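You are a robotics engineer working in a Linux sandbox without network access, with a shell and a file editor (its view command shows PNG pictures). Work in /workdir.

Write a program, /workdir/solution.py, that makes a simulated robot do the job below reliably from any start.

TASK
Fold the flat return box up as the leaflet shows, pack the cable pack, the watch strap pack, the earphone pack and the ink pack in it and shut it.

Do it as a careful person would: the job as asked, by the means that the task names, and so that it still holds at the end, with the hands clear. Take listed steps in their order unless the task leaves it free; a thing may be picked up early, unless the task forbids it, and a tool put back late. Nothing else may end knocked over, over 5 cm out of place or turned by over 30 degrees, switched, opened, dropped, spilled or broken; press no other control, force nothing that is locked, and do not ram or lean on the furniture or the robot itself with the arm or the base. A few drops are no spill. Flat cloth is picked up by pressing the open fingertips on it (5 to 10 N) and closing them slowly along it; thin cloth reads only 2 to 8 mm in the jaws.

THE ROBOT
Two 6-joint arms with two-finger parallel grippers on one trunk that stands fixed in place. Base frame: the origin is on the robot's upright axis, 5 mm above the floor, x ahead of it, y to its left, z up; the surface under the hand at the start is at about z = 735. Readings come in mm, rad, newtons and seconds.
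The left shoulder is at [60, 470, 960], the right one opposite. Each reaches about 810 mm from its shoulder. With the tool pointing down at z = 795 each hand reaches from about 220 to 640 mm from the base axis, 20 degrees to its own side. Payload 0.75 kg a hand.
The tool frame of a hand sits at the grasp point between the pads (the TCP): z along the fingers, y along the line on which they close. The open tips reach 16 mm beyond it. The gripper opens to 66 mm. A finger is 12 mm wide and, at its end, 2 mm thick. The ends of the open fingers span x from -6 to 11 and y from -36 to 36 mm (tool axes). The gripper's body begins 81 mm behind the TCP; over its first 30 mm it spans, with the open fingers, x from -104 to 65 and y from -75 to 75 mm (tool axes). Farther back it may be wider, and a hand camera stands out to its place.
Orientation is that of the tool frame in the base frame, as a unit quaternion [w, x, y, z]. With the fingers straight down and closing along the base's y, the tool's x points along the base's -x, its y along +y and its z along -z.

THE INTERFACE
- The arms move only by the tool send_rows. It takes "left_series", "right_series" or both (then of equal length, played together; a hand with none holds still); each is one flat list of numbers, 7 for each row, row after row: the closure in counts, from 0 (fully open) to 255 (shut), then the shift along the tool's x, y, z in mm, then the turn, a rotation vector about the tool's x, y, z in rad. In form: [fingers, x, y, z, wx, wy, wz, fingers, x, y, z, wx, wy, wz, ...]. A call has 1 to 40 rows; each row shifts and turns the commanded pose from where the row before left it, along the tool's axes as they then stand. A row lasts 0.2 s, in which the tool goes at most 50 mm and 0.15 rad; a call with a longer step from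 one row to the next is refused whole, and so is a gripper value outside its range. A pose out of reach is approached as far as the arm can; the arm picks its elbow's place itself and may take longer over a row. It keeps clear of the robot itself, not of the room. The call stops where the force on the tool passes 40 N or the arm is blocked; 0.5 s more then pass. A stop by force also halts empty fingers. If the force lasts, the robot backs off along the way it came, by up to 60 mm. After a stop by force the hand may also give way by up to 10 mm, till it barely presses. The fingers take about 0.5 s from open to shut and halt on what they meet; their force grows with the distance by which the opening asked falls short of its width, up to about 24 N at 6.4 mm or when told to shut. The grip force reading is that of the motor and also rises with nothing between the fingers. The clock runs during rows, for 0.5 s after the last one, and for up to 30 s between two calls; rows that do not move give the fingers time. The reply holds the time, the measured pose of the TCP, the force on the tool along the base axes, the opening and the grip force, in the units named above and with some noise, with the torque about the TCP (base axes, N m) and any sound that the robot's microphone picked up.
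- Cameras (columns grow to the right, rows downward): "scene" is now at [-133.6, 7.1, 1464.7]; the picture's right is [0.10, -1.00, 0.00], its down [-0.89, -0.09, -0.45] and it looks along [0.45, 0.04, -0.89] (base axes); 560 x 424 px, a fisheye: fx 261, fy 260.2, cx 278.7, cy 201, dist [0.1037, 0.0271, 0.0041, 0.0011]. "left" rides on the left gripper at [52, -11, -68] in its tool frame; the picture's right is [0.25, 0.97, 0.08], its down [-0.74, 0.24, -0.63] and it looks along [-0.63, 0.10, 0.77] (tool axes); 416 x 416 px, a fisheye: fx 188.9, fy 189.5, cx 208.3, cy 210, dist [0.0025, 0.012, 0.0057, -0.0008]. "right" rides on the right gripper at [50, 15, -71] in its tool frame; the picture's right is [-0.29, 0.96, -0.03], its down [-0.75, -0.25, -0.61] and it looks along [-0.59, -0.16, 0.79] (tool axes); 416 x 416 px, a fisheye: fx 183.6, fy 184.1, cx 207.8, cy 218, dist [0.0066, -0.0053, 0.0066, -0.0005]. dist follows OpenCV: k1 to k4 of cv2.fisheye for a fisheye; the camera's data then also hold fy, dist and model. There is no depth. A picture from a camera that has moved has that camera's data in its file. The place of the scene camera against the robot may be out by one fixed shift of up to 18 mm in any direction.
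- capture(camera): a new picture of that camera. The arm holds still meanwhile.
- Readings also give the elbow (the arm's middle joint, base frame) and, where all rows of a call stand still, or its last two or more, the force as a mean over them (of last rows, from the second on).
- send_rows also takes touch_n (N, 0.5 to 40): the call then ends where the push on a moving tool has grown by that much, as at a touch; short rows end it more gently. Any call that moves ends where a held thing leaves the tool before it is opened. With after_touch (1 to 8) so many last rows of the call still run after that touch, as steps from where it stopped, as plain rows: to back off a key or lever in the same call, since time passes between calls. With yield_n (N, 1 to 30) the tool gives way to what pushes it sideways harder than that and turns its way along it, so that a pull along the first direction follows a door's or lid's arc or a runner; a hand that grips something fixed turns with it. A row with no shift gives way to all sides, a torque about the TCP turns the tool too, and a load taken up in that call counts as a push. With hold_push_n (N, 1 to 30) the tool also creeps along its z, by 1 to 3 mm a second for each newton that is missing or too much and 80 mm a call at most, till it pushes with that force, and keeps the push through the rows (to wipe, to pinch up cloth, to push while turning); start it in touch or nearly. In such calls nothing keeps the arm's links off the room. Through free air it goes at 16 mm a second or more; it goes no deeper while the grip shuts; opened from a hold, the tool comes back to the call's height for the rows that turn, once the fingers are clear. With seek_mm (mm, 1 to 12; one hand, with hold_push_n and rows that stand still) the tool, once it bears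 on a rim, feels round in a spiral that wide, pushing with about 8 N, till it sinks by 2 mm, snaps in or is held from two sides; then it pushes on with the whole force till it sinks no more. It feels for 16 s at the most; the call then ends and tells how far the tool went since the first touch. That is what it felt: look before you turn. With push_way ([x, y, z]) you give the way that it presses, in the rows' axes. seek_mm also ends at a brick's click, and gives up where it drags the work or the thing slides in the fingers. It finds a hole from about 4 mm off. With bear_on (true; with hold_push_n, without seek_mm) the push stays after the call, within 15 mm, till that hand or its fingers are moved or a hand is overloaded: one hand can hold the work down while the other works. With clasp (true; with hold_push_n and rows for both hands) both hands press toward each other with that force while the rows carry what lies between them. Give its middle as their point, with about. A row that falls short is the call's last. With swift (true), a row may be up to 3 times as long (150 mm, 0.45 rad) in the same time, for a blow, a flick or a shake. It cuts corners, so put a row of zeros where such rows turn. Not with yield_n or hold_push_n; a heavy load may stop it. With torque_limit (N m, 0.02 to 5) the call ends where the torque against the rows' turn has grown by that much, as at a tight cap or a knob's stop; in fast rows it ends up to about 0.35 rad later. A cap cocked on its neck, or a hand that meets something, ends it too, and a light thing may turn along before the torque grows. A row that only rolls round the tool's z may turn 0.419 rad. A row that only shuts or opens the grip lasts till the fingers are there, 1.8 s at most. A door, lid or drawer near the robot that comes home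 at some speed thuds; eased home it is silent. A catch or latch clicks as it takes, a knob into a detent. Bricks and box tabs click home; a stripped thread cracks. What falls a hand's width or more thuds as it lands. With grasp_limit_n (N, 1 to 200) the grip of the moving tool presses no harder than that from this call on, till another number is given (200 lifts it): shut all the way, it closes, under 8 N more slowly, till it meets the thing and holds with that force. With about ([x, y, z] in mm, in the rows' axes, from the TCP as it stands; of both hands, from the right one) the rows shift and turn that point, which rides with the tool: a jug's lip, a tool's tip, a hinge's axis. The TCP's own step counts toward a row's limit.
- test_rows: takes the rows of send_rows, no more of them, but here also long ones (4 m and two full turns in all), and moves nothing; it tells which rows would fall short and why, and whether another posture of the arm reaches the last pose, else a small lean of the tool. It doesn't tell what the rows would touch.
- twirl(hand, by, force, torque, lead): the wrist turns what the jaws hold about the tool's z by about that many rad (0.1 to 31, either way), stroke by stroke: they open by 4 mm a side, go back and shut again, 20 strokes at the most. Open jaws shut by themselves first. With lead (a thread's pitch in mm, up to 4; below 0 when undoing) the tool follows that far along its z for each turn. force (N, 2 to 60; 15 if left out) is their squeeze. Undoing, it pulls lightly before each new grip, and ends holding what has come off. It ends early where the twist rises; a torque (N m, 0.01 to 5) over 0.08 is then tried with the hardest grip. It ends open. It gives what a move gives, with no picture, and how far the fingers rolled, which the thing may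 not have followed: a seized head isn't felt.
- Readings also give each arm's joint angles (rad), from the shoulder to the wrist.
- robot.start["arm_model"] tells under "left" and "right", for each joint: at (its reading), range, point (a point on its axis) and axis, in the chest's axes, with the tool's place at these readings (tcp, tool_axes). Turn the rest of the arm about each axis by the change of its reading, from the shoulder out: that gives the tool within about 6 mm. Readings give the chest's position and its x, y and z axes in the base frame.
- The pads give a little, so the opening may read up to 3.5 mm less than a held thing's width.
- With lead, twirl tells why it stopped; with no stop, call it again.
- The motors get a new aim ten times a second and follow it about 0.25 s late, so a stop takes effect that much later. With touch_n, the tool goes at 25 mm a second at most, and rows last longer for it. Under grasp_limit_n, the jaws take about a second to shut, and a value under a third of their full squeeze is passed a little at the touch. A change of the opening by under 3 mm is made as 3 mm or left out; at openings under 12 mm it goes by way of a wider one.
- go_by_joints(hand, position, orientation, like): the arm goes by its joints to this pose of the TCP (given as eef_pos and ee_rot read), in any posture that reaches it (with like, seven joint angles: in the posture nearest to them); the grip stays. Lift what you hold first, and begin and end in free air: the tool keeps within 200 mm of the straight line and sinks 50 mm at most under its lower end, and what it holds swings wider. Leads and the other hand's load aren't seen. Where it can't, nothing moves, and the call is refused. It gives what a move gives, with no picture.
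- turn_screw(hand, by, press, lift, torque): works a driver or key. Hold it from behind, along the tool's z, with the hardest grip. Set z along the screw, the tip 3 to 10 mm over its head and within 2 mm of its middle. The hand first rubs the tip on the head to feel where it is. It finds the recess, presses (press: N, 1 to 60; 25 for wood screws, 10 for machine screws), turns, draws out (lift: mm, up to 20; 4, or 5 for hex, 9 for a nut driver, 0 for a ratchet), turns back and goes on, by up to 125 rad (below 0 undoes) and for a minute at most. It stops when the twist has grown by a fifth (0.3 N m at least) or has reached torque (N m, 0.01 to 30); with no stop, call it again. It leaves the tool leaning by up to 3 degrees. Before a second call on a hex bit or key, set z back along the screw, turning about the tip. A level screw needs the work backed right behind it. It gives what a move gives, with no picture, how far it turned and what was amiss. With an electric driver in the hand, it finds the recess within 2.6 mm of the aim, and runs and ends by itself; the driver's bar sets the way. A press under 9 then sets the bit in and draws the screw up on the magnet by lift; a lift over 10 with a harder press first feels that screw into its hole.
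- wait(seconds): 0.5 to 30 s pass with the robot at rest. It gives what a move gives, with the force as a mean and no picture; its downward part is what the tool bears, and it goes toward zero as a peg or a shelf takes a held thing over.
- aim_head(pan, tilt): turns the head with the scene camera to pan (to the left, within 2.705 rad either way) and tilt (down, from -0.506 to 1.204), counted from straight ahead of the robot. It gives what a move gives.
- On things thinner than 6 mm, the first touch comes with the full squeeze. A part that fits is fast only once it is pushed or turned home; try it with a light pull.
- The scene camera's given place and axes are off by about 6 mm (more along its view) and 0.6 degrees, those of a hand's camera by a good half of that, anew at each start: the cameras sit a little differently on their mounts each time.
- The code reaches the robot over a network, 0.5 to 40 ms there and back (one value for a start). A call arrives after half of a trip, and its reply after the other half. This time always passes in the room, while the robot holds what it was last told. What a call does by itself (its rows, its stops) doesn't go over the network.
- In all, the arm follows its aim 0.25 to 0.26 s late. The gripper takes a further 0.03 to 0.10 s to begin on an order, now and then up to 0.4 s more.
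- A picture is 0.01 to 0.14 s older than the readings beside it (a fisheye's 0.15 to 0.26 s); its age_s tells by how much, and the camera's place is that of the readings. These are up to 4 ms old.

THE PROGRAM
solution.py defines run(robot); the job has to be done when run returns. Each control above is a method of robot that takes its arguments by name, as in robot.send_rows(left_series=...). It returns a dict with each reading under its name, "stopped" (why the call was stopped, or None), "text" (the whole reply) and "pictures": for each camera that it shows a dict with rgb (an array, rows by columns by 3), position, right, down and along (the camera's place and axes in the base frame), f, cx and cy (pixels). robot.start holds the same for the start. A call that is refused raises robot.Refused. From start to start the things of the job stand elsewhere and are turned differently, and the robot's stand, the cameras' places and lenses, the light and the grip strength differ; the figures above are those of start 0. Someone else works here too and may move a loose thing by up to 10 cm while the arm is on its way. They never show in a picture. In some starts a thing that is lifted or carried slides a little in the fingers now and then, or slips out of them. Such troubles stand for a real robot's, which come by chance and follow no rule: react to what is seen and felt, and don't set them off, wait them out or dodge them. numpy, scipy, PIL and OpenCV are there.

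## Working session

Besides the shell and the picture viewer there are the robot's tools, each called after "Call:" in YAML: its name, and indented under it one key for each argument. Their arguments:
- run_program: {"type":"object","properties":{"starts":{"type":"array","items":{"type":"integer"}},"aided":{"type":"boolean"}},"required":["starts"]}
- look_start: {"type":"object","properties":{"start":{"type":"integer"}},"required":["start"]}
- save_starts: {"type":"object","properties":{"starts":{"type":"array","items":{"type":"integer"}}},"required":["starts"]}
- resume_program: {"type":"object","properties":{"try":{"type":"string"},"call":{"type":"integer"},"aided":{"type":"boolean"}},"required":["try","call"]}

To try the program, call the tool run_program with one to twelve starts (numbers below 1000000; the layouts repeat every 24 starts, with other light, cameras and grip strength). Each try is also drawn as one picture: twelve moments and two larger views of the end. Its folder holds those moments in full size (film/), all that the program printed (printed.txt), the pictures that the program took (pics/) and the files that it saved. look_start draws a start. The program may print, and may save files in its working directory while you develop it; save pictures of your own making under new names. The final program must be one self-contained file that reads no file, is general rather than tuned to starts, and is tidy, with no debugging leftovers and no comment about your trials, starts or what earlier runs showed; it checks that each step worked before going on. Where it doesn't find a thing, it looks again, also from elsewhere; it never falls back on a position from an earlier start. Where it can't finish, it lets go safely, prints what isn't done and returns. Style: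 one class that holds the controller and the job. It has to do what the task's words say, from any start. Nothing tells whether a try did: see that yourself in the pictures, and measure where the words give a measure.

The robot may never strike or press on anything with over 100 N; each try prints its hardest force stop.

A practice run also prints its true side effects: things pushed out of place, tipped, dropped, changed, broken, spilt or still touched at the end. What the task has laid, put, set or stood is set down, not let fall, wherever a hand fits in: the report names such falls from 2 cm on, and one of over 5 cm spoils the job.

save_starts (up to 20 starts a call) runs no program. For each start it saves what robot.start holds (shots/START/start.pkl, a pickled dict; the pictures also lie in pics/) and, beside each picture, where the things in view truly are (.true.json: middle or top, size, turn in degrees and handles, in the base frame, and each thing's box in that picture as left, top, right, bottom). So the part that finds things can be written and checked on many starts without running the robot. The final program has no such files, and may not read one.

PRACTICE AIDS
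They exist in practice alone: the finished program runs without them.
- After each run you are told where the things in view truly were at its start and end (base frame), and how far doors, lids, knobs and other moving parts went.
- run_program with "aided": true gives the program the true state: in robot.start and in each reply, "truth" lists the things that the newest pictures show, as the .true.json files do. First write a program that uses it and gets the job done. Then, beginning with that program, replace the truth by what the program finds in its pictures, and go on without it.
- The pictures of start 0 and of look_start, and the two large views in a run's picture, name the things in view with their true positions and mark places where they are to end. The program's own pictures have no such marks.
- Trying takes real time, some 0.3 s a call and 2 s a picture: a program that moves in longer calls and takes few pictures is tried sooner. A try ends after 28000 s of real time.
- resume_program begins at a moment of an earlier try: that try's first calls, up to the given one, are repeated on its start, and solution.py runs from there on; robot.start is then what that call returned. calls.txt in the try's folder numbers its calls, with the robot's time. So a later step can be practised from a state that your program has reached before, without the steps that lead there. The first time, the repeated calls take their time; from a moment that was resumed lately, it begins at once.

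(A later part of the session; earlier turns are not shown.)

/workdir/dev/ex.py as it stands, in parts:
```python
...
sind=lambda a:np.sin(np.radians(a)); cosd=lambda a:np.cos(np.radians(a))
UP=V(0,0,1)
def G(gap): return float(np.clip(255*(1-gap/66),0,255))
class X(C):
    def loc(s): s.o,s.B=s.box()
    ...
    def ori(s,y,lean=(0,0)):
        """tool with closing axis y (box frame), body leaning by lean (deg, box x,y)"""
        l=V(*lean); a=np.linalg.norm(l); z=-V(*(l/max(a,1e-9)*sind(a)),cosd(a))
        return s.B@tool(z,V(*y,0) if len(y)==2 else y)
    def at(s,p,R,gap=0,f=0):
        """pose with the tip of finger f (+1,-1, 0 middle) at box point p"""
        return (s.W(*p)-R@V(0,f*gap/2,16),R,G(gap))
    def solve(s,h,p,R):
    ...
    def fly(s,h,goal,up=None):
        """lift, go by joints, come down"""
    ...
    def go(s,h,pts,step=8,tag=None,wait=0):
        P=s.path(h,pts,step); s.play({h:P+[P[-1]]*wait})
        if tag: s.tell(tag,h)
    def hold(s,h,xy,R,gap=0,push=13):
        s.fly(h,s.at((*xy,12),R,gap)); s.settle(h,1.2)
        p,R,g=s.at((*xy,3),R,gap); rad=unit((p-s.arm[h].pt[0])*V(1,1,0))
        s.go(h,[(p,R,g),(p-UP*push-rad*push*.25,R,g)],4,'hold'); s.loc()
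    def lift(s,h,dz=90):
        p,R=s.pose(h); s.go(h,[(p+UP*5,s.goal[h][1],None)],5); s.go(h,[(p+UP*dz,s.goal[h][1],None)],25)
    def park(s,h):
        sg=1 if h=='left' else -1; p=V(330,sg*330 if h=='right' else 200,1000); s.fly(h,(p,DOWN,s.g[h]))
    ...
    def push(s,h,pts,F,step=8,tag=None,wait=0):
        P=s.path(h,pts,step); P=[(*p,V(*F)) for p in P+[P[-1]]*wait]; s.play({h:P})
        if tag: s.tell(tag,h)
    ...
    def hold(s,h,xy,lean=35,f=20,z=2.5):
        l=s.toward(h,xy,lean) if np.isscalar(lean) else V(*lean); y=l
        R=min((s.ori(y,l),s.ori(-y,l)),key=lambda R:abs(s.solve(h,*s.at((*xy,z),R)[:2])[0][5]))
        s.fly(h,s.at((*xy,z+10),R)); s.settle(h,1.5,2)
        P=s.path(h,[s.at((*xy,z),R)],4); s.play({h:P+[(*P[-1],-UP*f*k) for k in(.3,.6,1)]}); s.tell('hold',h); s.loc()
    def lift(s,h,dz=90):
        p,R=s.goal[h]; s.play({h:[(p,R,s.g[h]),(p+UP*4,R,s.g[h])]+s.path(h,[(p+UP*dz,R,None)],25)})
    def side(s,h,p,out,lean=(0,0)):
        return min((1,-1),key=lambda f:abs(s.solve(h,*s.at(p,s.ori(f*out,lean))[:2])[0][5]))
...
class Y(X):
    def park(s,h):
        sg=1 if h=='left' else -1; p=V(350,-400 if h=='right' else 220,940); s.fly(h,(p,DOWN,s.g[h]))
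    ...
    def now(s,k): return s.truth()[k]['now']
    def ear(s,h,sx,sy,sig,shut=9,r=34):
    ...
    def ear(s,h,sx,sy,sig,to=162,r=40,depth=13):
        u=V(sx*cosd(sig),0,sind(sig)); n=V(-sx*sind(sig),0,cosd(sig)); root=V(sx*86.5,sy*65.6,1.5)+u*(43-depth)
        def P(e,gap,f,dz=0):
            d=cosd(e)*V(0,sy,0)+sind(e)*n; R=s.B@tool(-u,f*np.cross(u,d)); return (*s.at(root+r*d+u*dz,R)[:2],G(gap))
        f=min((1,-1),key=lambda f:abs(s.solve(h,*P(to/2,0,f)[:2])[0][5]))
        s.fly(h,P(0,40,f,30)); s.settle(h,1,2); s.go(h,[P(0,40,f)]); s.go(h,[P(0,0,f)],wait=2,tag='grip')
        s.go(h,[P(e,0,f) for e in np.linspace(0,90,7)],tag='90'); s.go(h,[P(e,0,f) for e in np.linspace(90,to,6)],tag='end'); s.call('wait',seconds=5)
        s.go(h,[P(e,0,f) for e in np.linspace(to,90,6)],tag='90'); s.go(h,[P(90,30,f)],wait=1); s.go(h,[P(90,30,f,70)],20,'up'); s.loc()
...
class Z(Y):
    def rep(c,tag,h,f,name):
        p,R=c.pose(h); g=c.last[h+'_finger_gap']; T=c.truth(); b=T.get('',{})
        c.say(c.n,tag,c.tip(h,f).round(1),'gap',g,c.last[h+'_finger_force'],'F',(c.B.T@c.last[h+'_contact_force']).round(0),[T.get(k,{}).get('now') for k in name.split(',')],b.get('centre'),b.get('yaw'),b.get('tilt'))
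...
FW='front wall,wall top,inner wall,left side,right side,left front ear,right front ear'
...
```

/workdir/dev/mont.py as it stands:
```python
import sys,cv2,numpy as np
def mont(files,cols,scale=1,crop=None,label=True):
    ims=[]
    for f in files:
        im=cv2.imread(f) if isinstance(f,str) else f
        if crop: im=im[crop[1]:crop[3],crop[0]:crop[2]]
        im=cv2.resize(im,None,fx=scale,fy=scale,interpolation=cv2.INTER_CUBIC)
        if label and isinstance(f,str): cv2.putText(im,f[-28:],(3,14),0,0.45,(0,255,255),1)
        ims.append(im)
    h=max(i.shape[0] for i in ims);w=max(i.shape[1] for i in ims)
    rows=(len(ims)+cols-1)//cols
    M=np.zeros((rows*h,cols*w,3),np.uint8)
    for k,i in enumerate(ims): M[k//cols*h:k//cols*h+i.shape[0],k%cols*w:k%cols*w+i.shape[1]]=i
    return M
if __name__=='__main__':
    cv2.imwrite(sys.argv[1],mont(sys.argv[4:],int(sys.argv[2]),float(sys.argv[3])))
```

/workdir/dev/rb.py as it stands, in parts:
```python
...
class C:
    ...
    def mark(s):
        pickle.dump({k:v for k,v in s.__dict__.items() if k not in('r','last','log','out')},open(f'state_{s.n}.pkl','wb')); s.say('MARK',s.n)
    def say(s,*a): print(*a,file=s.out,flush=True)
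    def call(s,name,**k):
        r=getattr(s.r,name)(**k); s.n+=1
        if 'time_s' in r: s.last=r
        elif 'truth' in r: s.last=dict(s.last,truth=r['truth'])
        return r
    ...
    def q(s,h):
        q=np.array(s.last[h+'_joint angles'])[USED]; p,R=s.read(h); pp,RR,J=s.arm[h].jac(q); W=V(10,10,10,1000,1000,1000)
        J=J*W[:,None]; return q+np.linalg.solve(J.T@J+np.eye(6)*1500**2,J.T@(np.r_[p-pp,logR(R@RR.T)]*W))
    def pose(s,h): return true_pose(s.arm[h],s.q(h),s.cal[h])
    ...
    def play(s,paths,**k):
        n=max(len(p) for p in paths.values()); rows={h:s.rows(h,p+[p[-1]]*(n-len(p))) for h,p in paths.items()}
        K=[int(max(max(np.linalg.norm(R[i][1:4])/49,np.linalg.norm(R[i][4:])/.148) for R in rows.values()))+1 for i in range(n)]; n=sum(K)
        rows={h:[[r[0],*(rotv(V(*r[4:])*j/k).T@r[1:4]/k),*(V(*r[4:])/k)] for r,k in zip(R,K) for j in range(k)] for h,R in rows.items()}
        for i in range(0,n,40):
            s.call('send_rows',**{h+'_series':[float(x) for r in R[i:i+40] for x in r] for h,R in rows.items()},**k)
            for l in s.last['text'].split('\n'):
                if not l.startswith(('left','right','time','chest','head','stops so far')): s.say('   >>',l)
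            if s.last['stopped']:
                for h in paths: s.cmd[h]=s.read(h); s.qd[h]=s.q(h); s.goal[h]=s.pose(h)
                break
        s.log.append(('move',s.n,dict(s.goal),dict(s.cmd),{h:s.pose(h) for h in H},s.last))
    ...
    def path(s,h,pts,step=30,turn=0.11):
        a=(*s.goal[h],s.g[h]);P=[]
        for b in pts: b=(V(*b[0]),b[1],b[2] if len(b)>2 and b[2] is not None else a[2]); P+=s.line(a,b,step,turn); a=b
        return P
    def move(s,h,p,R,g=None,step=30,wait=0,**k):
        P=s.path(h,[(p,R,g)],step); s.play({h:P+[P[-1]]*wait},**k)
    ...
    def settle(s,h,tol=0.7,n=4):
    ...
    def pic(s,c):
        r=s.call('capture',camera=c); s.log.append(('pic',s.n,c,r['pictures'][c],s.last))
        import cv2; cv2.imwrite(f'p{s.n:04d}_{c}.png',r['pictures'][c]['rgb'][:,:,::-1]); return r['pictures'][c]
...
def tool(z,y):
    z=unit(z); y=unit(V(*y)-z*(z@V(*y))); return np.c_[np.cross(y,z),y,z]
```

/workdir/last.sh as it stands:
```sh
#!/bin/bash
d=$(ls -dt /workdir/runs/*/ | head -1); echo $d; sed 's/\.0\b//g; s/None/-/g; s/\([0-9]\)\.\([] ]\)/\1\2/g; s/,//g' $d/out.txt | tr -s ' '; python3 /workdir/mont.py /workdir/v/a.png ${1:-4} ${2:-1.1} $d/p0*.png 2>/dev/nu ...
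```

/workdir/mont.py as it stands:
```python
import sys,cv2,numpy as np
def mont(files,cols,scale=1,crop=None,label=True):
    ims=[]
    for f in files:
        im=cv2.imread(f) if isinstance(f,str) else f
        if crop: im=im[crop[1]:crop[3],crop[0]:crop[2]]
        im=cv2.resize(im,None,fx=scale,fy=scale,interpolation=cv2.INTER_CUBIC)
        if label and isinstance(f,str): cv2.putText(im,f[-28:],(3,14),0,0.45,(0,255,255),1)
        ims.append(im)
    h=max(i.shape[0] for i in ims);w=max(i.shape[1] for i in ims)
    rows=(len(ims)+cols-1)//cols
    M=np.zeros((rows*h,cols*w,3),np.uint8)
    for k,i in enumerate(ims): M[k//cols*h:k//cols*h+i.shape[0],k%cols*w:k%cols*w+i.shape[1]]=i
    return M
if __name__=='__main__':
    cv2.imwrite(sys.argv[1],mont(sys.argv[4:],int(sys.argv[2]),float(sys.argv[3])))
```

View /workdir/runs/058_start4/film.png

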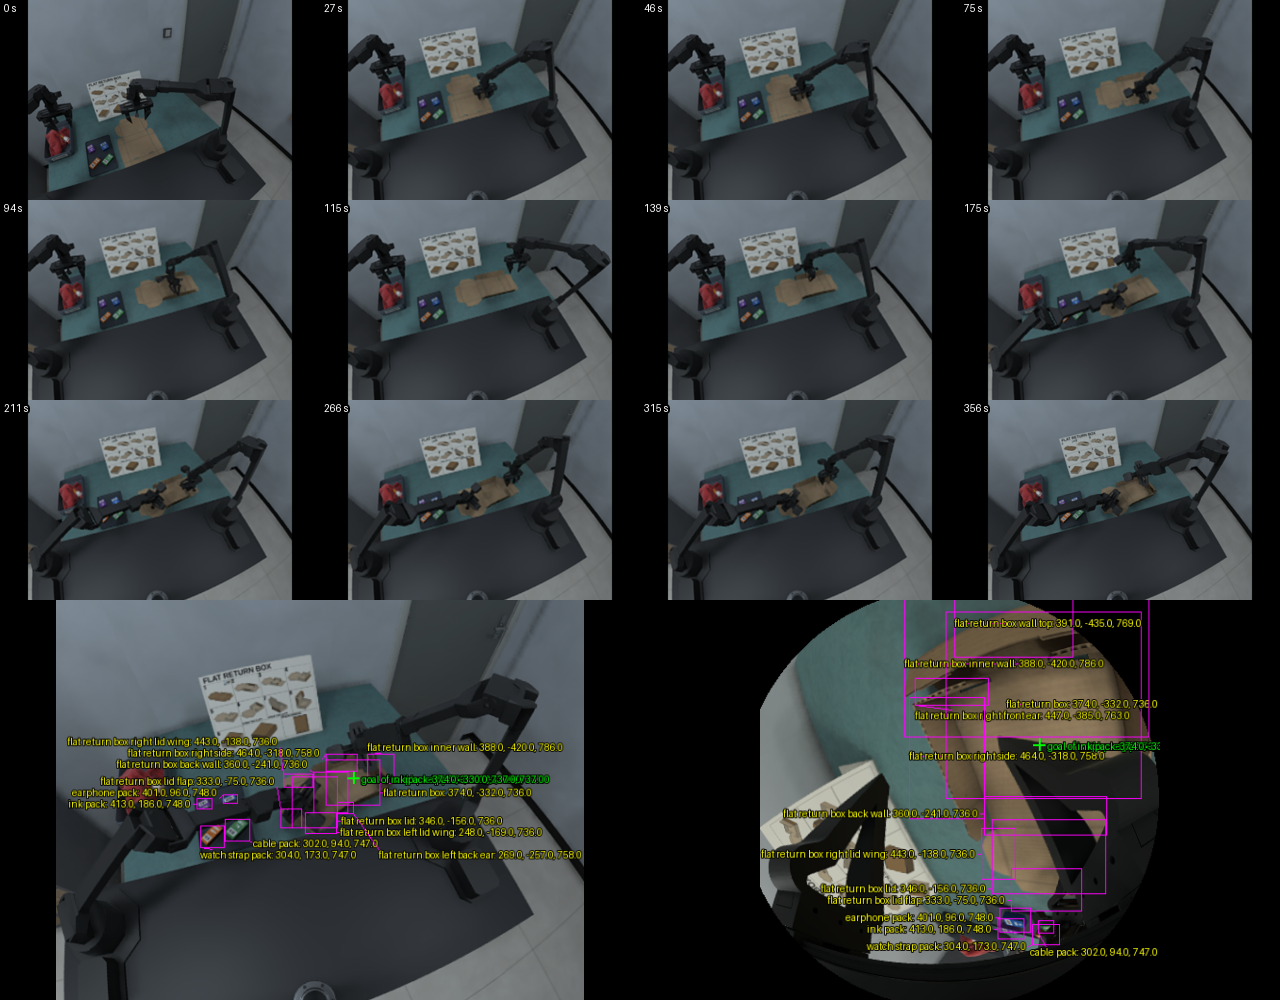

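```bash
cd /workdir && cat >> dev/ex.py <<'EOF'
def bring(c,h,sites,dz=2):
    p,R=c.pose(h); pl=c.B.T@(p-c.o); Rl=c.B.T@R
    P=[(V(x,y,c.o[2]+dz)+Rz(a)@pl,Rz(a)@Rl,None) for x,y,a in sites]; c.go(h,P+[(P[-1][0]-UP*dz,P[-1][1],None)],15); c.pic(h); c.loc()
EOF
cat > solution.py <<'EOF'
import sys; sys.path.insert(0,'/workdir/dev')
from ex import *
def run(robot):
    c=Z(robot,state=('051_start4',191)); h='right'; c.pic(h); c.loc(); c.rep('start',h,0,FW); c.say(c.B.T@c.goal[h][1],c.q(h),c.last['left_contact_force'])
    c.lift('left'); c.park('left')
    bring(c,h,[(350,-260,-45),(340,-190,-95)]); c.rep('site',h,0,FW); c.say(c.q(h)); c.mark()
    L='left'; l=V(-45,0); xy=(-70,-64); R=min((c.ori(l,l),c.ori(-l,l)),key=lambda R:abs(c.solve(L,*c.at((*xy,50),R)[:2])[0][5]))
    c.fly(L,c.at((-110,-64,75),R)); c.go(L,[c.at((*xy,58),R)]); c.settle(L,1,2); c.rep('above',L,0,FW); c.pic(L); c.mark()
    for F in (0,10,20,28,34):
        c.push(L,[c.at((*xy,48),R)],-UP*F,4,wait=1); c.rep(F,L,0,FW)
    c.pic(L); c.mark()
    c.go(h,[(*c.goal[h],G(12))],wait=1); c.rep('loose',h,0,FW)
    c.go(h,[(*c.goal[h],G(30))],wait=1); c.rep('open',h,0,FW)
    c.lift(L,40); c.rep('off',h,0,FW); c.pic(L); c.mark()
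EOF
```

```text
(no output)
```

Call:
resume_program:
  try: "051_start4"
  call: 191
  aided: true

```text
start 4: the program ran to its end; ended at 372 s after 20 calls; force stops 0; side effects: flat box is still touched; flat box roll is still touched; picture: runs/059_start4/film.png
truly, at the start (base frame, mm): flat return box middle [315.0, -120.0, 736.0], turned -89.0 degrees; cable pack middle [302.0, 94.0, 747.0], turned -144.0 degrees; flat return box inside top [317.0, -120.0, 737.0], turned -89.0 degrees; watch strap pack middle [304.0, 173.0, 747.0], turned -143.0 degrees; earphone pack middle [401.0, 96.0, 748.0], turned 105.0 degrees; ink pack middle [413.0, 186.0, 748.0], turned 105.0 degrees; flat return box back wall middle [407.0, -119.0, 736.0], turned to -0.0 degrees (shut 90.0, open 0.0); flat return box right side middle [317.0, -229.0, 736.0], turned to 0.0 degrees (shut 90.0, open 0.0); flat return box front wall middle [223.0, -121.0, 736.0], turned to -0.0 degrees (shut 90.0, open 0.0); flat return box left side middle [314.0, -11.0, 736.0], turned to 0.0 degrees (shut 90.0, open 0.0); flat return box wall top middle [198.0, -122.0, 736.0], turned to -0.0 degrees (shut 90.0, open 0.0); flat return box right back ear middle [408.0, -227.0, 736.0], turned to 0.0 degrees (shut 90.0, open 0.0); flat return box right front ear middle [223.0, -230.0, 736.0], turned to -0.0 degrees (shut 90.0, open 0.0); flat return box left back ear middle [405.0, -10.0, 736.0], turned to 0.0 degrees (shut 90.0, open 0.0); flat return box inner wall middle [172.0, -122.0, 736.0], turned to 0.0 degrees (shut 90.0, open 0.0); flat return box left front ear middle [219.0, -12.0, 736.0], turned to -0.0 degrees (shut 90.0, open 0.0)
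truly, at the end (base frame, mm): flat return box middle [344.0, -171.0, 754.0], turned -94.0 degrees; cable pack middle [302.0, 94.0, 747.0], turned -144.0 degrees; flat return box inside top [346.0, -172.0, 756.0], turned -94.0 degrees; watch strap pack middle [304.0, 173.0, 747.0], turned -143.0 degrees; earphone pack middle [401.0, 96.0, 748.0], turned 105.0 degrees; ink pack middle [413.0, 186.0, 748.0], turned 105.0 degrees; flat return box inner wall middle [281.0, -172.0, 778.0], turned to 98.2 degrees (shut 90.0, open 0.0); flat return box front wall middle [274.0, -171.0, 776.0], turned to 89.4 degrees (shut 90.0, open 0.0); flat return box wall top middle [277.0, -176.0, 799.0], turned to 80.8 degrees (shut 90.0, open 0.0); flat return box left side middle [349.0, -90.0, 793.0], turned to 88.7 degrees (shut 90.0, open 0.0); flat return box right side middle [338.0, -261.0, 760.0], turned to 88.7 degrees (shut 90.0, open 0.0); flat return box back wall middle [435.0, -177.0, 755.0], turned to 1.6 degrees (shut 90.0, open 0.0); flat return box right back ear middle [429.0, -269.0, 759.0], turned to -6.3 degrees (shut 90.0, open 0.0); flat return box lid middle [522.0, -184.0, 759.0], turned to 1.0 degrees (shut 90.0, open 0.0); flat return box left lid wing middle [531.0, -87.0, 779.0], turned to 0.3 degrees (shut 90.0, open 0.0); flat return box right lid wing middle [518.0, -281.0, 740.0], turned to 0.9 degrees (shut 90.0, open 0.0)
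truly, parts that move: flat return box back wall turns from 90 (shut) to 0 (open) degrees: -0 at the start, -1 to 1.6 on the way, 1.6 at the end; flat return box right side turns from 90 (shut) to 0 (open) degrees: 0 at the start, 0 to 88.7 on the way, 88.7 at the end; flat return box front wall turns from 90 (shut) to 0 (open) degrees: -0 at the start, -0 to 90.6 on the way, 89.4 at the end; flat return box left side turns from 90 (shut) to 0 (open) degrees: 0 at the start, 0 to 88.7 on the way, 88.7 at the end; flat return box wall top turns from 90 (shut) to 0 (open) degrees: -0 at the start, -0 to 81.5 on the way, 80.8 at the end; flat return box right back ear turns from 90 (shut) to 0 (open) degrees: 0 at the start, -6.3 to 0 on the way, -6.3 at the end; flat return box right front ear turns from 90 (shut) to 0 (open) degrees: -0 at the start, -0 to 90 on the way, 90 at the end; flat return box left back ear turns from 90 (shut) to 0 (open) degrees: 0 at the start, -4 to 0 on the way, -4 at the end
```

```bash
cd /workdir && ./last.sh 3 0.9
```

```text
/workdir/runs/059_start4/
192 start [ 3.3 -65.8 13.9] gap 8.1 31.2 F [1 0 0] [90.6 57.2 122 87.7 87.7 - 90] [371 -311 736] 11 0
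[[-1 -0 -0]
 [-0 1 -0]
 [-0 0 -1]] [ 0.28 0.41 2.13 -0.01 0.62 0.03] [0.2 -1 1]
196 site [ 3.8 -66.3 11.8] gap 8.1 31.6 F [ 3 -2 1] [90.6 58.9 120.4 87.8 87.8 - 90] [346 -191 741] -96 1
[ 0.91 0.43 2.07 -0.05 0.66 2.55]
MARK 196
200 above [-68.2 -63.8 58.6] gap 0 25.3 F [-3 -2 2] [90.6 59.1 120.3 87.9 87.9 - 90] [346 -191 740] -96 1
MARK 201
202 0 [-65.6 -64.6 51.3] gap 0 26.3 F [-4 -3 2] [90.6 59.1 120.3 87.9 87.9 - -] [346 -191 740] -96 1
203 10 [-65.9 -65.3 46.6] gap 0 25.5 F [-4 -2 9] [90.6 59.2 120.2 87.9 87.9 - -] [345 -192 739] -96 1
204 20 [-66 -65.3 46.4] gap 0 25.5 F [-1 -1 18] [90.6 59.5 119.9 87.9 87.9 - -] [345 -192 738] -96 1
205 28 [-66.1 -65.5 46.3] gap 0 25.4 F [-2 0 24] [90.6 59.7 119.7 87.9 87.9 - -] [345 -192 739] -96 1
206 34 [-66 -65.5 46.1] gap 0 25.5 F [ 0 0 34] [90.5 60 119.4 87.9 87.9 - -] [345 -192 739] -96 1
MARK 207
208 loose [ 4.1 -67.2 10.5] gap 9.2 31.1 F [ 3 -4 -1] [89.8 69.5 108.9 88.2 88.2 - -] [344 -191 736] -96 0
 >> heard: click click
209 open [ 2.5 -66.4 10.4] gap 30.2 0 F [ 0 -0 -0] [89.4 81.5 97.5 88.7 88.7 - -] [345 -191 737] -96 1
210 off [ -1.1 -64.9 13.4] gap 30.2 0.1 F [ 0 -0 1] [89.4 80.8 98.2 88.7 88.7 - -] [344 -171 754] -94 11
MARK 211
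```

```bash
cd /workdir && ls runs/059_start4 runs/059_start4/film; python3 mont.py v/a.png 3 1.0 runs/059_start4/p0201_left.png runs/059_start4/p0207_left.png runs/059_start4/p0211_left.png
```

```text
runs/059_start4:
calls.txt
film
film.png
out.txt
p0192_right.png
p0196_right.png
p0201_left.png
p0207_left.png
p0211_left.png
pics
printed.txt
solution.py
state_196.pkl
state_201.pkl
state_207.pkl
state_211.pkl

runs/059_start4/film:
00_339s.png
01_339s.png
02_339s.png
03_360s.png
04_360s.png
05_360s.png
06_360s.png
07_360s.png
08_360s.png
09_372s.png
10_372s.png
11_372s.png
```

View /workdir/v/a.png

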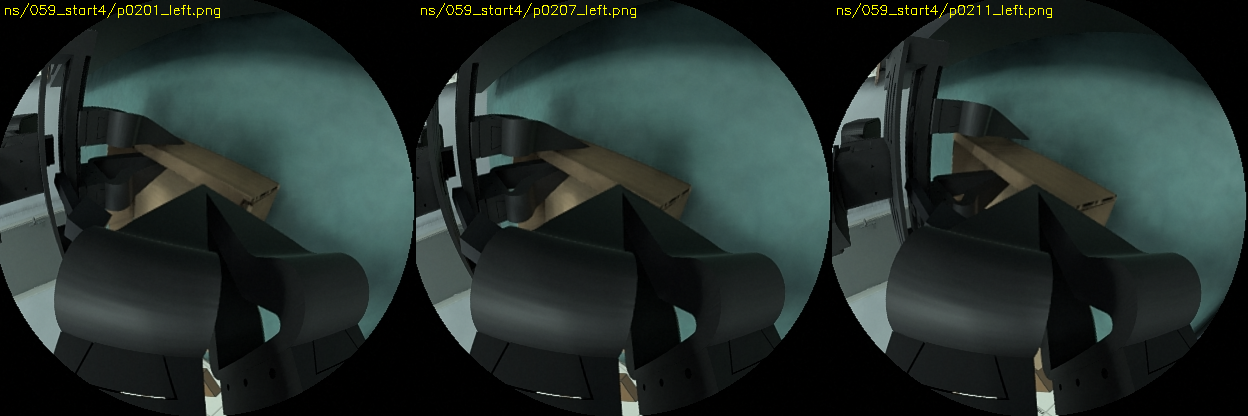

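```bash
cd /workdir && cat > solution.py <<'EOF'
import sys; sys.path.insert(0,'/workdir/dev')
from ex import *
BK='back wall,lid,lid flap,left lid wing,right lid wing,left back ear,right back ear'
def run(robot):
    c=Z(robot,state=('059_start4',201)); h='right'; L='left'; R=c.goal[L][1]; xy=(-70,-64)
    c.push(h,[(c.goal[h][0]-UP*3,c.goal[h][1],None)],-UP*4)
    c.push(L,[c.at((*xy,45),R)],-UP*12,4); c.push(L,[c.at((*xy,43),R)],-UP*24,4,wait=1); c.rep(24,L,0,FW)
    c.call('send_rows',right_series=[255,0,0,0,0,0,0]*5,grasp_limit_n=12); c.rep('12N',L,0,FW); c.say(c.last['right_finger_gap'],c.last['text'][-60:])
    c.call('send_rows',right_series=[255,0,0,0,0,0,0]*5,grasp_limit_n=7); c.rep('7N',L,0,FW); c.say(c.last['right_finger_gap'],c.last['text'][-60:])
    c.call('send_rows',right_series=[255,0,0,0,0,0,0]*5,grasp_limit_n=3); c.rep('3N',L,0,FW); c.say(c.last['right_finger_gap'],c.last['text'][-60:]); c.say(list(c.last))
    c.move(h,*c.goal[h],G(24),wait=1,grasp_limit_n=200); c.rep('open',L,0,FW)
    c.push(L,[c.at((*xy,42),R)],-UP*32,4,wait=1); c.call('wait',seconds=6); c.rep(32,L,0,FW)
    c.go(h,[(*c.goal[h],255)],wait=1); c.rep('regrip',h,0,FW)
    c.lift(L,40); c.rep('off',L,0,FW); c.pic(L); c.park(L)
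    c.go(h,[(*c.goal[h],G(30))],wait=1); c.lift(h); c.pic(h); c.loc(); c.mark()
    R=c.goal[h][1]@Rz(180); c.fly(h,c.at((0,-65.7,25),R,35)); c.go(h,[(*c.goal[h],255)],wait=1); c.rep('grip',h,0,FW)
    bring(c,h,[(335,-160,-140),(335,-130,-180)]); c.push(h,[(*c.goal[h],None)],-UP*3); c.go(h,[(*c.goal[h],G(30))],wait=1); c.lift(h); c.park(h); c.pic('scene'); c.loc(); c.rep('site',h,0,FW); c.mark()
    c.hold(L,(0,-65.7),50,12,z=48)
    for sx in(1,-1): c.ear(h,sx,1,88,135,r=36); c.pic(h); c.rep('ear',h,0,BK)
    c.mark()
EOF
```

```text
(no output)
```

Call:
resume_program:
  try: "059_start4"
  call: 201
  aided: true

```text
start 4: the program ran to its end; ended at 488 s after 56 calls; force stops 0; side effects: flat box roll is still touched; picture: runs/060_start4/film.png
truly, at the start (base frame, mm): flat return box middle [315.0, -120.0, 736.0], turned -89.0 degrees; cable pack middle [302.0, 94.0, 747.0], turned -144.0 degrees; flat return box inside top [317.0, -120.0, 737.0], turned -89.0 degrees; watch strap pack middle [304.0, 173.0, 747.0], turned -143.0 degrees; earphone pack middle [401.0, 96.0, 748.0], turned 105.0 degrees; ink pack middle [413.0, 186.0, 748.0], turned 105.0 degrees; flat return box back wall middle [407.0, -119.0, 736.0], turned to -0.0 degrees (shut 90.0, open 0.0); flat return box right side middle [317.0, -229.0, 736.0], turned to 0.0 degrees (shut 90.0, open 0.0); flat return box front wall middle [223.0, -121.0, 736.0], turned to -0.0 degrees (shut 90.0, open 0.0); flat return box left side middle [314.0, -11.0, 736.0], turned to 0.0 degrees (shut 90.0, open 0.0); flat return box wall top middle [198.0, -122.0, 736.0], turned to -0.0 degrees (shut 90.0, open 0.0); flat return box right back ear middle [408.0, -227.0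, 736.0], turned to 0.0 degrees (shut 90.0, open 0.0); flat return box right front ear middle [223.0, -230.0, 736.0], turned to -0.0 degrees (shut 90.0, open 0.0); flat return box left back ear middle [405.0, -10.0, 736.0], turned to 0.0 degrees (shut 90.0, open 0.0); flat return box inner wall middle [172.0, -122.0, 736.0], turned to 0.0 degrees (shut 90.0, open 0.0); flat return box left front ear middle [219.0, -12.0, 736.0], turned to -0.0 degrees (shut 90.0, open 0.0)
truly, at the end (base frame, mm): flat return box middle [341.0, -144.0, 736.0], turned 179.0 degrees; cable pack middle [302.0, 94.0, 747.0], turned -144.0 degrees; flat return box inside top [341.0, -146.0, 737.0], turned 179.0 degrees; watch strap pack middle [304.0, 173.0, 747.0], turned -143.0 degrees; earphone pack middle [401.0, 96.0, 748.0], turned 105.0 degrees; flat return box wall top middle [342.0, -78.0, 781.0], turned to 80.8 degrees (shut 90.0, open 0.0); flat return box front wall middle [342.0, -75.0, 759.0], turned to 90.0 degrees (shut 90.0, open 0.0); flat return box inner wall middle [342.0, -82.0, 760.0], turned to 98.2 degrees (shut 90.0, open 0.0); flat return box left back ear middle [402.0, -216.0, 759.0], turned to 77.8 degrees (shut 90.0, open 0.0); flat return box right side middle [254.0, -143.0, 759.0], turned to 89.0 degrees (shut 90.0, open 0.0); flat return box left side middle [428.0, -145.0, 759.0], turned to 89.0 degrees (shut 90.0, open 0.0); flat return box back wall middle [340.0, -236.0, 736.0], turned to -0.1 degrees (shut 90.0, open 0.0); flat return box right back ear middle [278.0, -214.0, 759.0], turned to 78.1 degrees (shut 90.0, open 0.0); flat return box lid middle [339.0, -322.0, 736.0], turned to 0.1 degrees (shut 90.0, open 0.0); flat return box left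 lid wing middle [437.0, -326.0, 736.0], turned to 0.3 degrees (shut 90.0, open 0.0); goods tray middle [359.0, 134.0, 740.0], turned 91.0 degrees
truly, parts that move: flat return box back wall turns from 90 (shut) to 0 (open) degrees: -0 at the start, -1 to -0 on the way, -0.1 at the end; flat return box right side turns from 90 (shut) to 0 (open) degrees: 0 at the start, 0 to 89 on the way, 89 at the end; flat return box front wall turns from 90 (shut) to 0 (open) degrees: -0 at the start, -0 to 90.6 on the way, 90 at the end; flat return box left side turns from 90 (shut) to 0 (open) degrees: 0 at the start, 0 to 89.1 on the way, 89 at the end; flat return box wall top turns from 90 (shut) to 0 (open) degrees: -0 at the start, -0 to 83.9 on the way, 80.8 at the end; flat return box right back ear turns from 90 (shut) to 0 (open) degrees: 0 at the start, -6.3 to 134.5 on the way, 78.1 at the end; flat return box right front ear turns from 90 (shut) to 0 (open) degrees: -0 at the start, -0 to 90.5 on the way, 90.4 at the end; flat return box left back ear turns from 90 (shut) to 0 (open) degrees: 0 at the start, -4 to 133.8 on the way, 77.8 at the end
```

```bash
cd /workdir && ./last.sh 3 0.8
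```

```text
/workdir/runs/060_start4/
204 24 [-69.4 -64 45.1] gap 0 26 F [-14 -8 28] [90.6 59.5 119.8 87.9 87.9 - -] [347 -191 736] -96 0
205 12N [-69.2 -63.8 45 ] gap 0 26.2 F [-12 -6 28] [90.5 61.4 118.1 88 88 - -] [347 -192 736] -96 0
8.4 an tilt: [-0.302 1]
stops so far: 1 the hardest at 44 N
206 7N [-69.2 -63.3 44.3] gap 0 26.2 F [-13 -7 28] [90.5 68.9 111.1 88.2 88.2 - -] [347 -192 736] -96 0
9 an tilt: [-0.302 1]
stops so far: 1 the hardest at 44 N
207 3N [-69.2 -62.9 43.8] gap 0 26.4 F [-10 -5 26] [90.5 76.5 103.8 88.6 88.6 - -] [347 -192 736] -96 0
9.2 an tilt: [-0.302 1]
stops so far: 1 the hardest at 44 N
['stopped' 'text' 'time_s' 'left_eef_pos' 'left_ee_rot' 'left_contact_force' 'left_mean force' 'left_wrist_torque' 'left_finger_gap' 'left_finger_force' 'left_joint angles' 'left_elbow' 'right_eef_pos' 'right_ee_rot' 'right_contact_force' 'right_mean force' 'right_wrist_torque' 'right_finger_gap' 'right_finger_force' 'right_joint angles' 'right_elbow' "right joints allow a turn about the tool's z of" 'chest position' 'chest axes' 'head pan tilt' 'stops so far' 'truth' 'pictures']
 >> heard: click click
208 open [-69.2 -62.8 43.4] gap 0 26.4 F [-9 -5 25] [90.6 79.9 99.1 88.8 88.8 - -] [347 -192 736] -96 0
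210 32 [-69 -62.8 43.3] gap 0 26.1 F [-7 -4 30] [90.6 81.6 97.4 88.9 88.9 - -] [347 -192 736] -96 0
211 regrip [ 2.9 -65.8 7.2] gap 8.4 33.7 F [-1 -0 0] [90 83.6 97.1 88.9 88.9 - -] [346 -193 736] -97 0
212 off [-66.7 -64.6 106.3] gap 0 26.5 F [ 3 2 -2] [89.5 83.9 96.6 88.9 88.9 - -] [345 -190 736] -96 0
MARK 217
220 grip [ 1.3 -58.5 27.4] gap 8.4 32.9 F [-1 1 1] [89.5 82.2 98.3 88.9 88.9 - -] [353 -191 736] -96 0
227 site [-13.4 260.3 192.9] gap 30.5 0.1 F [-3 -1 0] [- - - - - - -] [339 -139 736] 180 0
MARK 227
232 hold err [ 2.6 -6.6 0.5] F [-0.3 1.3 18.4] gap 0 box [342 -143 736] 180 0 fw=91 iw=98 lbe=-4 ls=89 rbe=-6 rfe=90 rs=89 wt=81
238 grip err [ 0.8 -1.3 0.5] F [-2.7 0 5.7] gap 2 box [342 -143 736] 180 0 fw=90 iw=98 ls=89 rbe=1 rfe=90 rs=89 wt=81
239 90 err [ 1.1 -1.8 0.5] F [-0.5 -0.8 -1.9] gap 2 box [342 -143 736] 180 0 fw=90 iw=98 ls=89 rbe=88 rfe=90 rs=89 wt=81
240 end err [ 1.2 -0.3 0.8] F [-0.9 0.5 -0.7] gap 1.7 box [341 -144 736] 180 0 fw=91 iw=98 ls=89 rbe=134 rfe=90 rs=89 wt=81
242 90 err [ 1 -0.8 0.2] F [2.4 3.1 -3.9] gap 1.7 box [341 -144 736] 180 0 fw=90 iw=98 ls=89 rbe=90 rfe=90 rs=89 wt=81
244 up err [-1.6 -1.6 0.5] F [-0.1 -1.1 -3] gap 29.7 box [341 -144 736] 180 0 fw=90 iw=98 ls=89 rbe=78 rfe=90 rs=89 wt=81
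245 ear [ 55.1 65.8 103.2] gap 29.7 0 F [ 0 1 -3] [-0.1 0.1 - - 0.1 - 78.2] [341 -144 736] 180 0
250 grip err [-1.3 -0.6 -0 ] F [0.7 -0.8 1.6] gap 1.7 box [341 -144 736] 180 0 fw=90 iw=98 lbe=1 ls=89 rfe=90 rs=89 wt=81
251 90 err [-1.7 -0.8 -0.6] F [-4 -3.6 1.6] gap 1.7 box [341 -144 736] 179 0 fw=90 iw=98 lbe=90 ls=89 rbe=78 rfe=90 rs=89 wt=81
252 end err [-2.3 -0.7 -0.1] F [-3.9 -3.1 1.7] gap 1.7 box [341 -144 736] 179 0 fw=90 iw=98 lbe=134 ls=89 rbe=78 rfe=90 rs=89 wt=81
254 90 err [-2.1 -0.4 -0.5] F [3.8 4.5 -3.4] gap 1.7 box [341 -144 736] 179 0 fw=90 iw=98 lbe=90 ls=89 rbe=78 rfe=90 rs=89 wt=81
256 up err [-4.1 -1.8 -0.5] F [-0.4 0.5 -3.7] gap 29.7 box [341 -144 736] 179 0 fw=90 iw=98 lbe=78 ls=89 rbe=78 rfe=90 rs=89 wt=81
257 ear [-50.4 67.2 102.2] gap 29.7 0.1 F [ 0 -0 -4] [-0.1 0.1 - 0.3 - 77.8 78.1] [341 -144 736] 179 0
MARK 257
```

```bash
cd /workdir && cat >> dev/ex.py <<'EOF'
BK='back wall,lid,lid flap,left lid wing,right lid wing,left back ear,right back ear'
EX=V(1,0,0)
def lidframe(beta): return V(0,cosd(beta),sind(beta)),V(0,-sind(beta),cosd(beta))
def backwall(c,h='right',to=82):
    f=c.side(h,(0,-65.7,14),V(0,1,0)); R0=c.B.T@c.ori((0,f)); Hh=V(0,69,1.5)
    P=lambda a,g=0:(*c.at(Hh+Rx(-a)@(V(0,-65.7,14)-Hh),c.B@Rx(-a)@R0)[:2],G(g))
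    c.fly(h,P(0,36)); c.go(h,[P(0)],wait=1); c.rep('grip',h,0,BK)
    for A in((10,20,30),(40,50,60),(70,to)): c.push(h,[P(a) for a in A],-UP*2,12); c.rep(A[-1],h,0,BK); c.say(c.q(h))
    c.call('wait',seconds=8); c.pic('scene'); c.rep('top',h,0,BK)
    c.go(h,[P(a) for a in np.linspace(to,0,9)],14); c.go(h,[P(0,30)],wait=1); c.lift(h); c.pic('scene'); c.loc(); c.rep('done',h,0,BK)
def wing(c,h,sx,beta,to=118,gam=12):
    u,n=lidframe(beta); Hh=V(sx*82.2,69,1.5)+u*(208-69); d=lambda e:sx*EX*cosd(e)+n*sind(e)
    def P(e,g,f,back=0):
        z=u*cosd(gam)+d(e)*sind(gam); return (*c.at(Hh+25*d(e)+z*back,c.B@tool(-z,f*d(e+90)))[:2],G(g))
    f=min((1,-1),key=lambda f:abs(c.solve(h,*P(to/2,0,f)[:2])[0][5]))
    c.fly(h,P(0,46,f,80),230); c.go(h,[P(0,46,f)],15); c.settle(h,1.5,1); c.go(h,[P(0,0,f)],wait=1); c.rep('grip',h,0,BK)
    for A in(np.linspace(0,60,4),np.linspace(60,to,4)): c.go(h,[P(e,0,f) for e in A]); c.rep(A[-1],h,0,BK)
    c.call('wait',seconds=4); c.go(h,[P(e,0,f) for e in np.linspace(to,66,4)]); c.go(h,[P(66,24,f)],wait=1); c.go(h,[P(66,24,f,85)],20); c.rep('up',h,0,BK); c.pic(h); c.loc(); c.mark()
def wing2(c,h,sx,beta,a=22,r=30):
    u,n=lidframe(beta); Hh=V(sx*82.2,69,1.5)+u*(205-69); u2=lambda e:V(cosd(e),sind(e)); to3=lambda v:sx*EX*v[0]+n*v[1]
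    def P(e,f,back=0,out=0,ask=None):
        t=45
        for _ in range(5): A=V(-a,-1.5-6*cosd(t)); D=r*u2(e)-1.5*u2(e+90)-6*u2(t+90)-A; t=min(90,np.degrees(np.arctan2(D[1],D[0])))
        g=np.linalg.norm(D); return (*c.at(Hh+to3(A)+u*back-n*out,c.B@tool(-u,f*to3(u2(t))),g,-f)[:2],G(g if ask is None else ask))
    f=min((1,-1),key=lambda f:abs(c.solve(h,*P(110,f)[:2])[0][5]))
    c.fly(h,P(30,f,90,8),230); c.go(h,[P(30,f,0,8)],15); c.settle(h,1.5,1); c.rep('in',h,-f,BK); c.pic(h)
    for A in((45,60,75,90),(105,120,135),(150,165,175)): c.go(h,[P(e,f,out=-5) for e in A],5); c.rep(A[-1],h,-f,BK)
    c.go(h,[P(175,f,out=-5,ask=0)],wait=1); c.rep('shut',h,-f,BK)
    c.go(h,[P(e,f) for e in(160,140,120,100,80,60)]+[P(50,f,0,8)],6); c.go(h,[P(50,f,90,8)],20); c.pic(h); c.rep('out',h,-f,BK); c.loc(); c.mark()
def flap(c,h,beta,b1=25,to=125):
    def P(e,g,f,back=0):
        b=beta+(b1-beta)*max(0,e-70)/(to-70); d,m=lidframe(b+e); return (*c.at(V(0,69,1.5)+173*lidframe(b)[0]+(20+back)*d,c.B@tool(-d,f*m))[:2],G(g))
    f=min((1,-1),key=lambda f:abs(c.solve(h,*P(to/2,0,f)[:2])[0][5]))
    c.fly(h,P(0,50,f,45),230); c.go(h,[P(0,50,f)],15); c.settle(h,1.5,1); c.go(h,[P(0,0,f)],wait=1); c.rep('grip',h,0,BK)
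    for A in(np.linspace(0,70,5),np.linspace(70,to,5)): c.go(h,[P(e,0,f) for e in A]); c.rep(A[-1],h,0,BK)
    c.call('wait',seconds=4); c.go(h,[P(e,0,f) for e in np.linspace(to,70,5)]); c.go(h,[P(70,30,f)],wait=1); c.go(h,[P(70,30,f,50)],20); c.rep('up',h,0,BK); c.pic(h); c.loc(); c.mark()
def flap2(c,h,beta,r=27):
    u,n=lidframe(beta); Hh=V(0,69,1.5)+173*u; f=np.sign((c.B.T@c.goal[h][1][:,0])@EX)*np.sign(tool(-u,n)[0,0]); R=c.B@tool(-u,f*n)
    def P(e,w,back=0,ask=None):
        p=r*V(cosd(e),sind(e))+1.5*V(sind(e),-cosd(e)); g=p[1]+1.5+w; return (*c.at(Hh+u*(p[0]+back)+n*p[1],R,g,f)[:2],G(g if ask is None else ask))
    c.fly(h,P(65,16,25),230); c.settle(h,1.5,1); c.rep('at',h,f,BK)
    for A in(((65,16),(80,16),(95,16),(110,14)),((120,6),(135,0),(150,0),(165,0),(175,0))): c.go(h,[P(*a) for a in A],4); c.rep(A[-1],h,f,BK)
    c.go(h,[P(175,0,ask=0)],wait=1); c.call('wait',seconds=3); c.rep('shut',h,f,BK); c.mark()
    c.go(h,[P(e,6) for e in(160,140,120,100,80)]+[P(80,8,50)],8); c.pic(h); c.rep('out',h,f,BK); c.loc(); c.mark()
EOF
cat > solution.py <<'EOF'
import sys; sys.path.insert(0,'/workdir/dev')
from ex import *
def run(robot):
    c=Z(robot,state=('060_start4',257)); h='right'; L='left'
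    c.lift(L); c.park(L); c.pic('scene'); c.loc()
    backwall(c); c.park(h); c.pic('scene'); c.pic(h); b=c.now('back wall')
    c.hold(L,(0,-65.7),50,12,z=48); c.mark()
    for sx in(1,-1): wing(c,h,sx,b); wing2(c,h,sx,b)
EOF
```

```text
(no output)
```

Call:
resume_program:
  try: "060_start4"
  call: 257
  aided: true

```text
start 4: the program ran to its end; ended at 613 s after 66 calls; force stops 7, the hardest at 104 N; side effects: flat box roll is still touched; flat box lid is still touched; picture: runs/061_start4/film.png
truly, at the start (base frame, mm): flat return box middle [315.0, -120.0, 736.0], turned -89.0 degrees; cable pack middle [302.0, 94.0, 747.0], turned -144.0 degrees; flat return box inside top [317.0, -120.0, 737.0], turned -89.0 degrees; watch strap pack middle [304.0, 173.0, 747.0], turned -143.0 degrees; earphone pack middle [401.0, 96.0, 748.0], turned 105.0 degrees; ink pack middle [413.0, 186.0, 748.0], turned 105.0 degrees; flat return box back wall middle [407.0, -119.0, 736.0], turned to -0.0 degrees (shut 90.0, open 0.0); flat return box right side middle [317.0, -229.0, 736.0], turned to 0.0 degrees (shut 90.0, open 0.0); flat return box front wall middle [223.0, -121.0, 736.0], turned to -0.0 degrees (shut 90.0, open 0.0); flat return box left side middle [314.0, -11.0, 736.0], turned to 0.0 degrees (shut 90.0, open 0.0); flat return box wall top middle [198.0, -122.0, 736.0], turned to -0.0 degrees (shut 90.0, open 0.0); flat return box right back ear middle [408.0, -227.0, 736.0], turned to 0.0 degrees (shut 90.0, open 0.0); flat return box right front ear middle [223.0, -230.0, 736.0], turned to -0.0 degrees (shut 90.0, open 0.0); flat return box left back ear middle [405.0, -10.0, 736.0], turned to 0.0 degrees (shut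 90.0, open 0.0); flat return box inner wall middle [172.0, -122.0, 736.0], turned to 0.0 degrees (shut 90.0, open 0.0); flat return box left front ear middle [219.0, -12.0, 736.0], turned to -0.0 degrees (shut 90.0, open 0.0)
truly, at the end (base frame, mm): flat return box middle [347.0, -153.0, 736.0], turned 176.0 degrees; cable pack middle [302.0, 94.0, 747.0], turned -144.0 degrees; flat return box inside top [347.0, -154.0, 737.0], turned 176.0 degrees; watch strap pack middle [304.0, 173.0, 747.0], turned -143.0 degrees; earphone pack middle [401.0, 96.0, 748.0], turned 105.0 degrees; flat return box wall top middle [351.0, -87.0, 783.0], turned to 52.2 degrees (shut 90.0, open 0.0); flat return box front wall middle [351.0, -84.0, 759.0], turned to 90.2 degrees (shut 90.0, open 0.0); flat return box inner wall middle [350.0, -108.0, 773.0], turned to 70.5 degrees (shut 90.0, open 0.0); flat return box right back ear middle [279.0, -219.0, 760.0], turned to 78.5 degrees (shut 90.0, open 0.0); flat return box left back ear middle [406.0, -228.0, 760.0], turned to 77.7 degrees (shut 90.0, open 0.0); flat return box back wall middle [341.0, -244.0, 736.0], turned to -0.0 degrees (shut 90.0, open 0.0); flat return box right side middle [259.0, -147.0, 758.0], turned to 85.2 degrees (shut 90.0, open 0.0); flat return box left side middle [435.0, -158.0, 758.0], turned to 84.9 degrees (shut 90.0, open 0.0); flat return box lid middle [336.0, -331.0, 736.0], turned to 0.5 degrees (shut 90.0, open 0.0); flat return box right lid wing middle [237.0, -327.0, 737.0], turned to 0.3 degrees (shut 90.0, open 0.0); flat return box left lid wing middle [434.0, -340.0, 737.0], turned to 0.3 degrees (shut 90.0, open 0.0)
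truly, parts that move: flat return box back wall turns from 90 (shut) to 0 (open) degrees: -0 at the start, -0.8 to 74.4 on the way, -0 at the end; flat return box right side turns from 90 (shut) to 0 (open) degrees: 0 at the start, 0 to 89 on the way, 85.2 at the end; flat return box front wall turns from 90 (shut) to 0 (open) degrees: -0 at the start, -0 to 90.7 on the way, 90.2 at the end; flat return box left side turns from 90 (shut) to 0 (open) degrees: 0 at the start, 0 to 89.1 on the way, 84.9 at the end; flat return box wall top turns from 90 (shut) to 0 (open) degrees: -0 at the start, -0 to 83.9 on the way, 52.2 at the end; flat return box right back ear turns from 90 (shut) to 0 (open) degrees: 0 at the start, -6.3 to 134.5 on the way, 78.5 at the end; flat return box right front ear turns from 90 (shut) to 0 (open) degrees: -0 at the start, -0 to 90.6 on the way, 90.5 at the end; flat return box left back ear turns from 90 (shut) to 0 (open) degrees: 0 at the start, 0 to 88.1 on the way, 77.7 at the end
```

```bash
cd /workdir && ./last.sh 4 0.7
```

```text
/workdir/runs/061_start4/
262 grip [ 2 -61.2 11.2] gap 8.4 32.5 F [1 2 4] [-0.1 0 - - - 77.7 78] [341 -149 736] 179 0
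263 30 [ 0.2 -40 77.5] gap 8.4 33 F [-4 -3 -0] [16.9 9.4 - - - 77.5 77.8] [343 -158 774] 180 26
[0.75 0.41 1.95 0.72 0.57 0.11]
264 60 [ 0.9 5 132.3] gap 10.9 33.3 F [ 1 -3 15] [23.2 27 - - - 78.9 79] [341 -184 809] -179 50
[ 0.44 0.32 2.25 1.62 0.93 -0.98]
265 82 [ -0 61.2 139.4] gap 8.4 33.1 F [-1 -1 4] [73.6 11 - - 0.2 88.1 88.1] [341 -207 808] -180 79
[ 0.18 0.51 2.33 1.7 1.4 -1.34]
267 top [ 0.5 62.1 139 ] gap 8.4 33.1 F [-3 -0 2] [74.4 11 - - 0.2 88.1 88.1] [341 -207 808] -180 79
271 done [ 1.1 -66.2 100.4] gap 30.2 0 F [-1 -1 -2] [33.3 10.2 - - - 82.7 82.7] [341 -148 736] 179 0
279 hold err [ 0.9 -5.4 0.9] F [-2.6 4.3 18.3] gap 0 box [343 -154 736] 178 0 fw=91 iw=109 lfe=90 ls=88 l=10 rbe=82 rfe=91 rs=88 wt=69
MARK 279
283 grip [122 248.4 132 ] gap 0 25.4 F [-1 2 -0] [- - 0 - 0.2 - 82.3] [343 -154 736] 178 0
284 60 [114.2 223.5 193.3] gap 0 25.2 F [-1 -0 -2] [- - 0 - 0.2 - 82.3] [343 -155 736] 178 0
285 118 [ 82 214 186.6] gap 0 25.3 F [ 3 -1 1] [- - 0 - 0.2 - 82.3] [343 -155 736] 178 0
289 up [ 80.3 293.4 275.9] gap 24.1 0.1 F [ 1 -3 -0] [33.1 - - - - 82.3 82.3] [343 -155 736] 178 0
MARK 290
293 in [ 66.7 224.9 116.8] gap 53.2 0 F [-2 11 10] [- 41.1 10.5 - 0.2 77.8 78.1] [344 -152 736] 175 0
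295 90 [ 70.4 204.4 201.6] gap 42 0 F [ 2 -0 0] [14.1 - 0.9 - - 77.8 78.1] [344 -152 736] 175 0
296 135 [ 81.9 201.4 184.9] gap 38.9 0.1 F [-1 1 2] [- - 0.9 - 0.2 77.8 78.1] [344 -152 736] 175 0
297 175 [ 72 209.4 173.8] gap 6.4 0.1 F [ 2 -0 1] [- 14.3 0.9 - 0.2 - 78.1] [344 -152 736] 175 0
298 shut [ 72.5 208.9 175.4] gap 0 26.4 F [ 2 -0 1] [- 14.3 0.9 - 0.2 - 78.1] [344 -152 736] 175 0
301 out [ 46.6 290.3 298.7] gap 49.3 0 F [ 2 -2 1] [14.1 - 0.9 - - 77.8 78.1] [344 -152 736] 175 0
MARK 301
305 grip [-233.9 153.7 191.1] gap 0 23.2 F [3 1 1] [14.1 - - 0.3 - 77.8 78.1] [344 -152 736] 175 0
306 60 [130.6 99.7 303.7] gap 0 23.3 F [-0 1 2] [14.1 14.3 - - - 77.8 78.1] [344 -152 736] 175 0
307 118 [130.7 99.8 303.5] gap 0 23.7 F [-1 1 3] [14.1 14.3 - - - 77.8 78.1] [344 -152 736] 175 0
311 up [131.1 99.2 302.2] gap 24.1 0.1 F [-1 -2 -2] [14.1 14.3 - - - 77.8 78.1] [344 -152 736] 175 0
MARK 312
 >> stopped in row 7 (right hand): the force on the tool passed its limit at 104 N (the readings are from after the stop); the commanded pose is now the measured one
315 in [-7.8 28.7 92.9] gap 52.9 0 F [2 2 7] [-0 0 - 0.3 - 77.8 78.1] [346 -152 736] 176 0
 >> stopped in row 3 (right hand): the force on the tool passed its limit at 51 N (the readings are from after the stop); the commanded pose is now the measured one
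317 90 [-1.6 26.5 88.6] gap 52.9 0 F [4 1 8] [-0 0 - 0.3 - 77.8 78.1] [347 -152 736] 176 0
 >> stopped in row 3 (right hand): the force on the tool passed its limit at 49 N (the readings are from after the stop); the commanded pose is now the measured one
318 135 [-3.3 25.4 86.7] gap 42 0 F [3 1 6] [-0 0 - 0.3 - 77.8 78.1] [347 -152 736] 176 0
 >> stopped in row 3 (right hand): the force on the tool passed its limit at 54 N (the readings are from after the stop); the commanded pose is now the measured one
319 175 [-5 24.5 85.7] gap 24.9 0.1 F [4 1 8] [-0 0 - 0.3 - 77.8 78.1] [347 -152 736] 176 0
 >> stopped in row 3 (right hand): the force on the tool passed its limit at 63 N (the readings are from after the stop); the commanded pose is now the measured one
320 shut [-5.2 22.7 83.7] gap 5.9 0.1 F [ 1 -1 4] [-0 0 - - 0.3 77.8 78.1] [347 -152 736] 176 0
 >> stopped in row 3 (right hand): the force on the tool passed its limit at 54 N (the readings are from after the stop); the commanded pose is now the measured one
 >> stopped in row 3 (right hand): the force on the tool passed its limit at 63 N (the readings are from after the stop); the commanded pose is now the measured one
323 out [ 5 14.8 62.4] gap 38.1 0.1 F [-1 -0 0] [-0 0.5 - - 0.3 77.7 78.5] [347 -153 736] 176 0
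MARK 323
```

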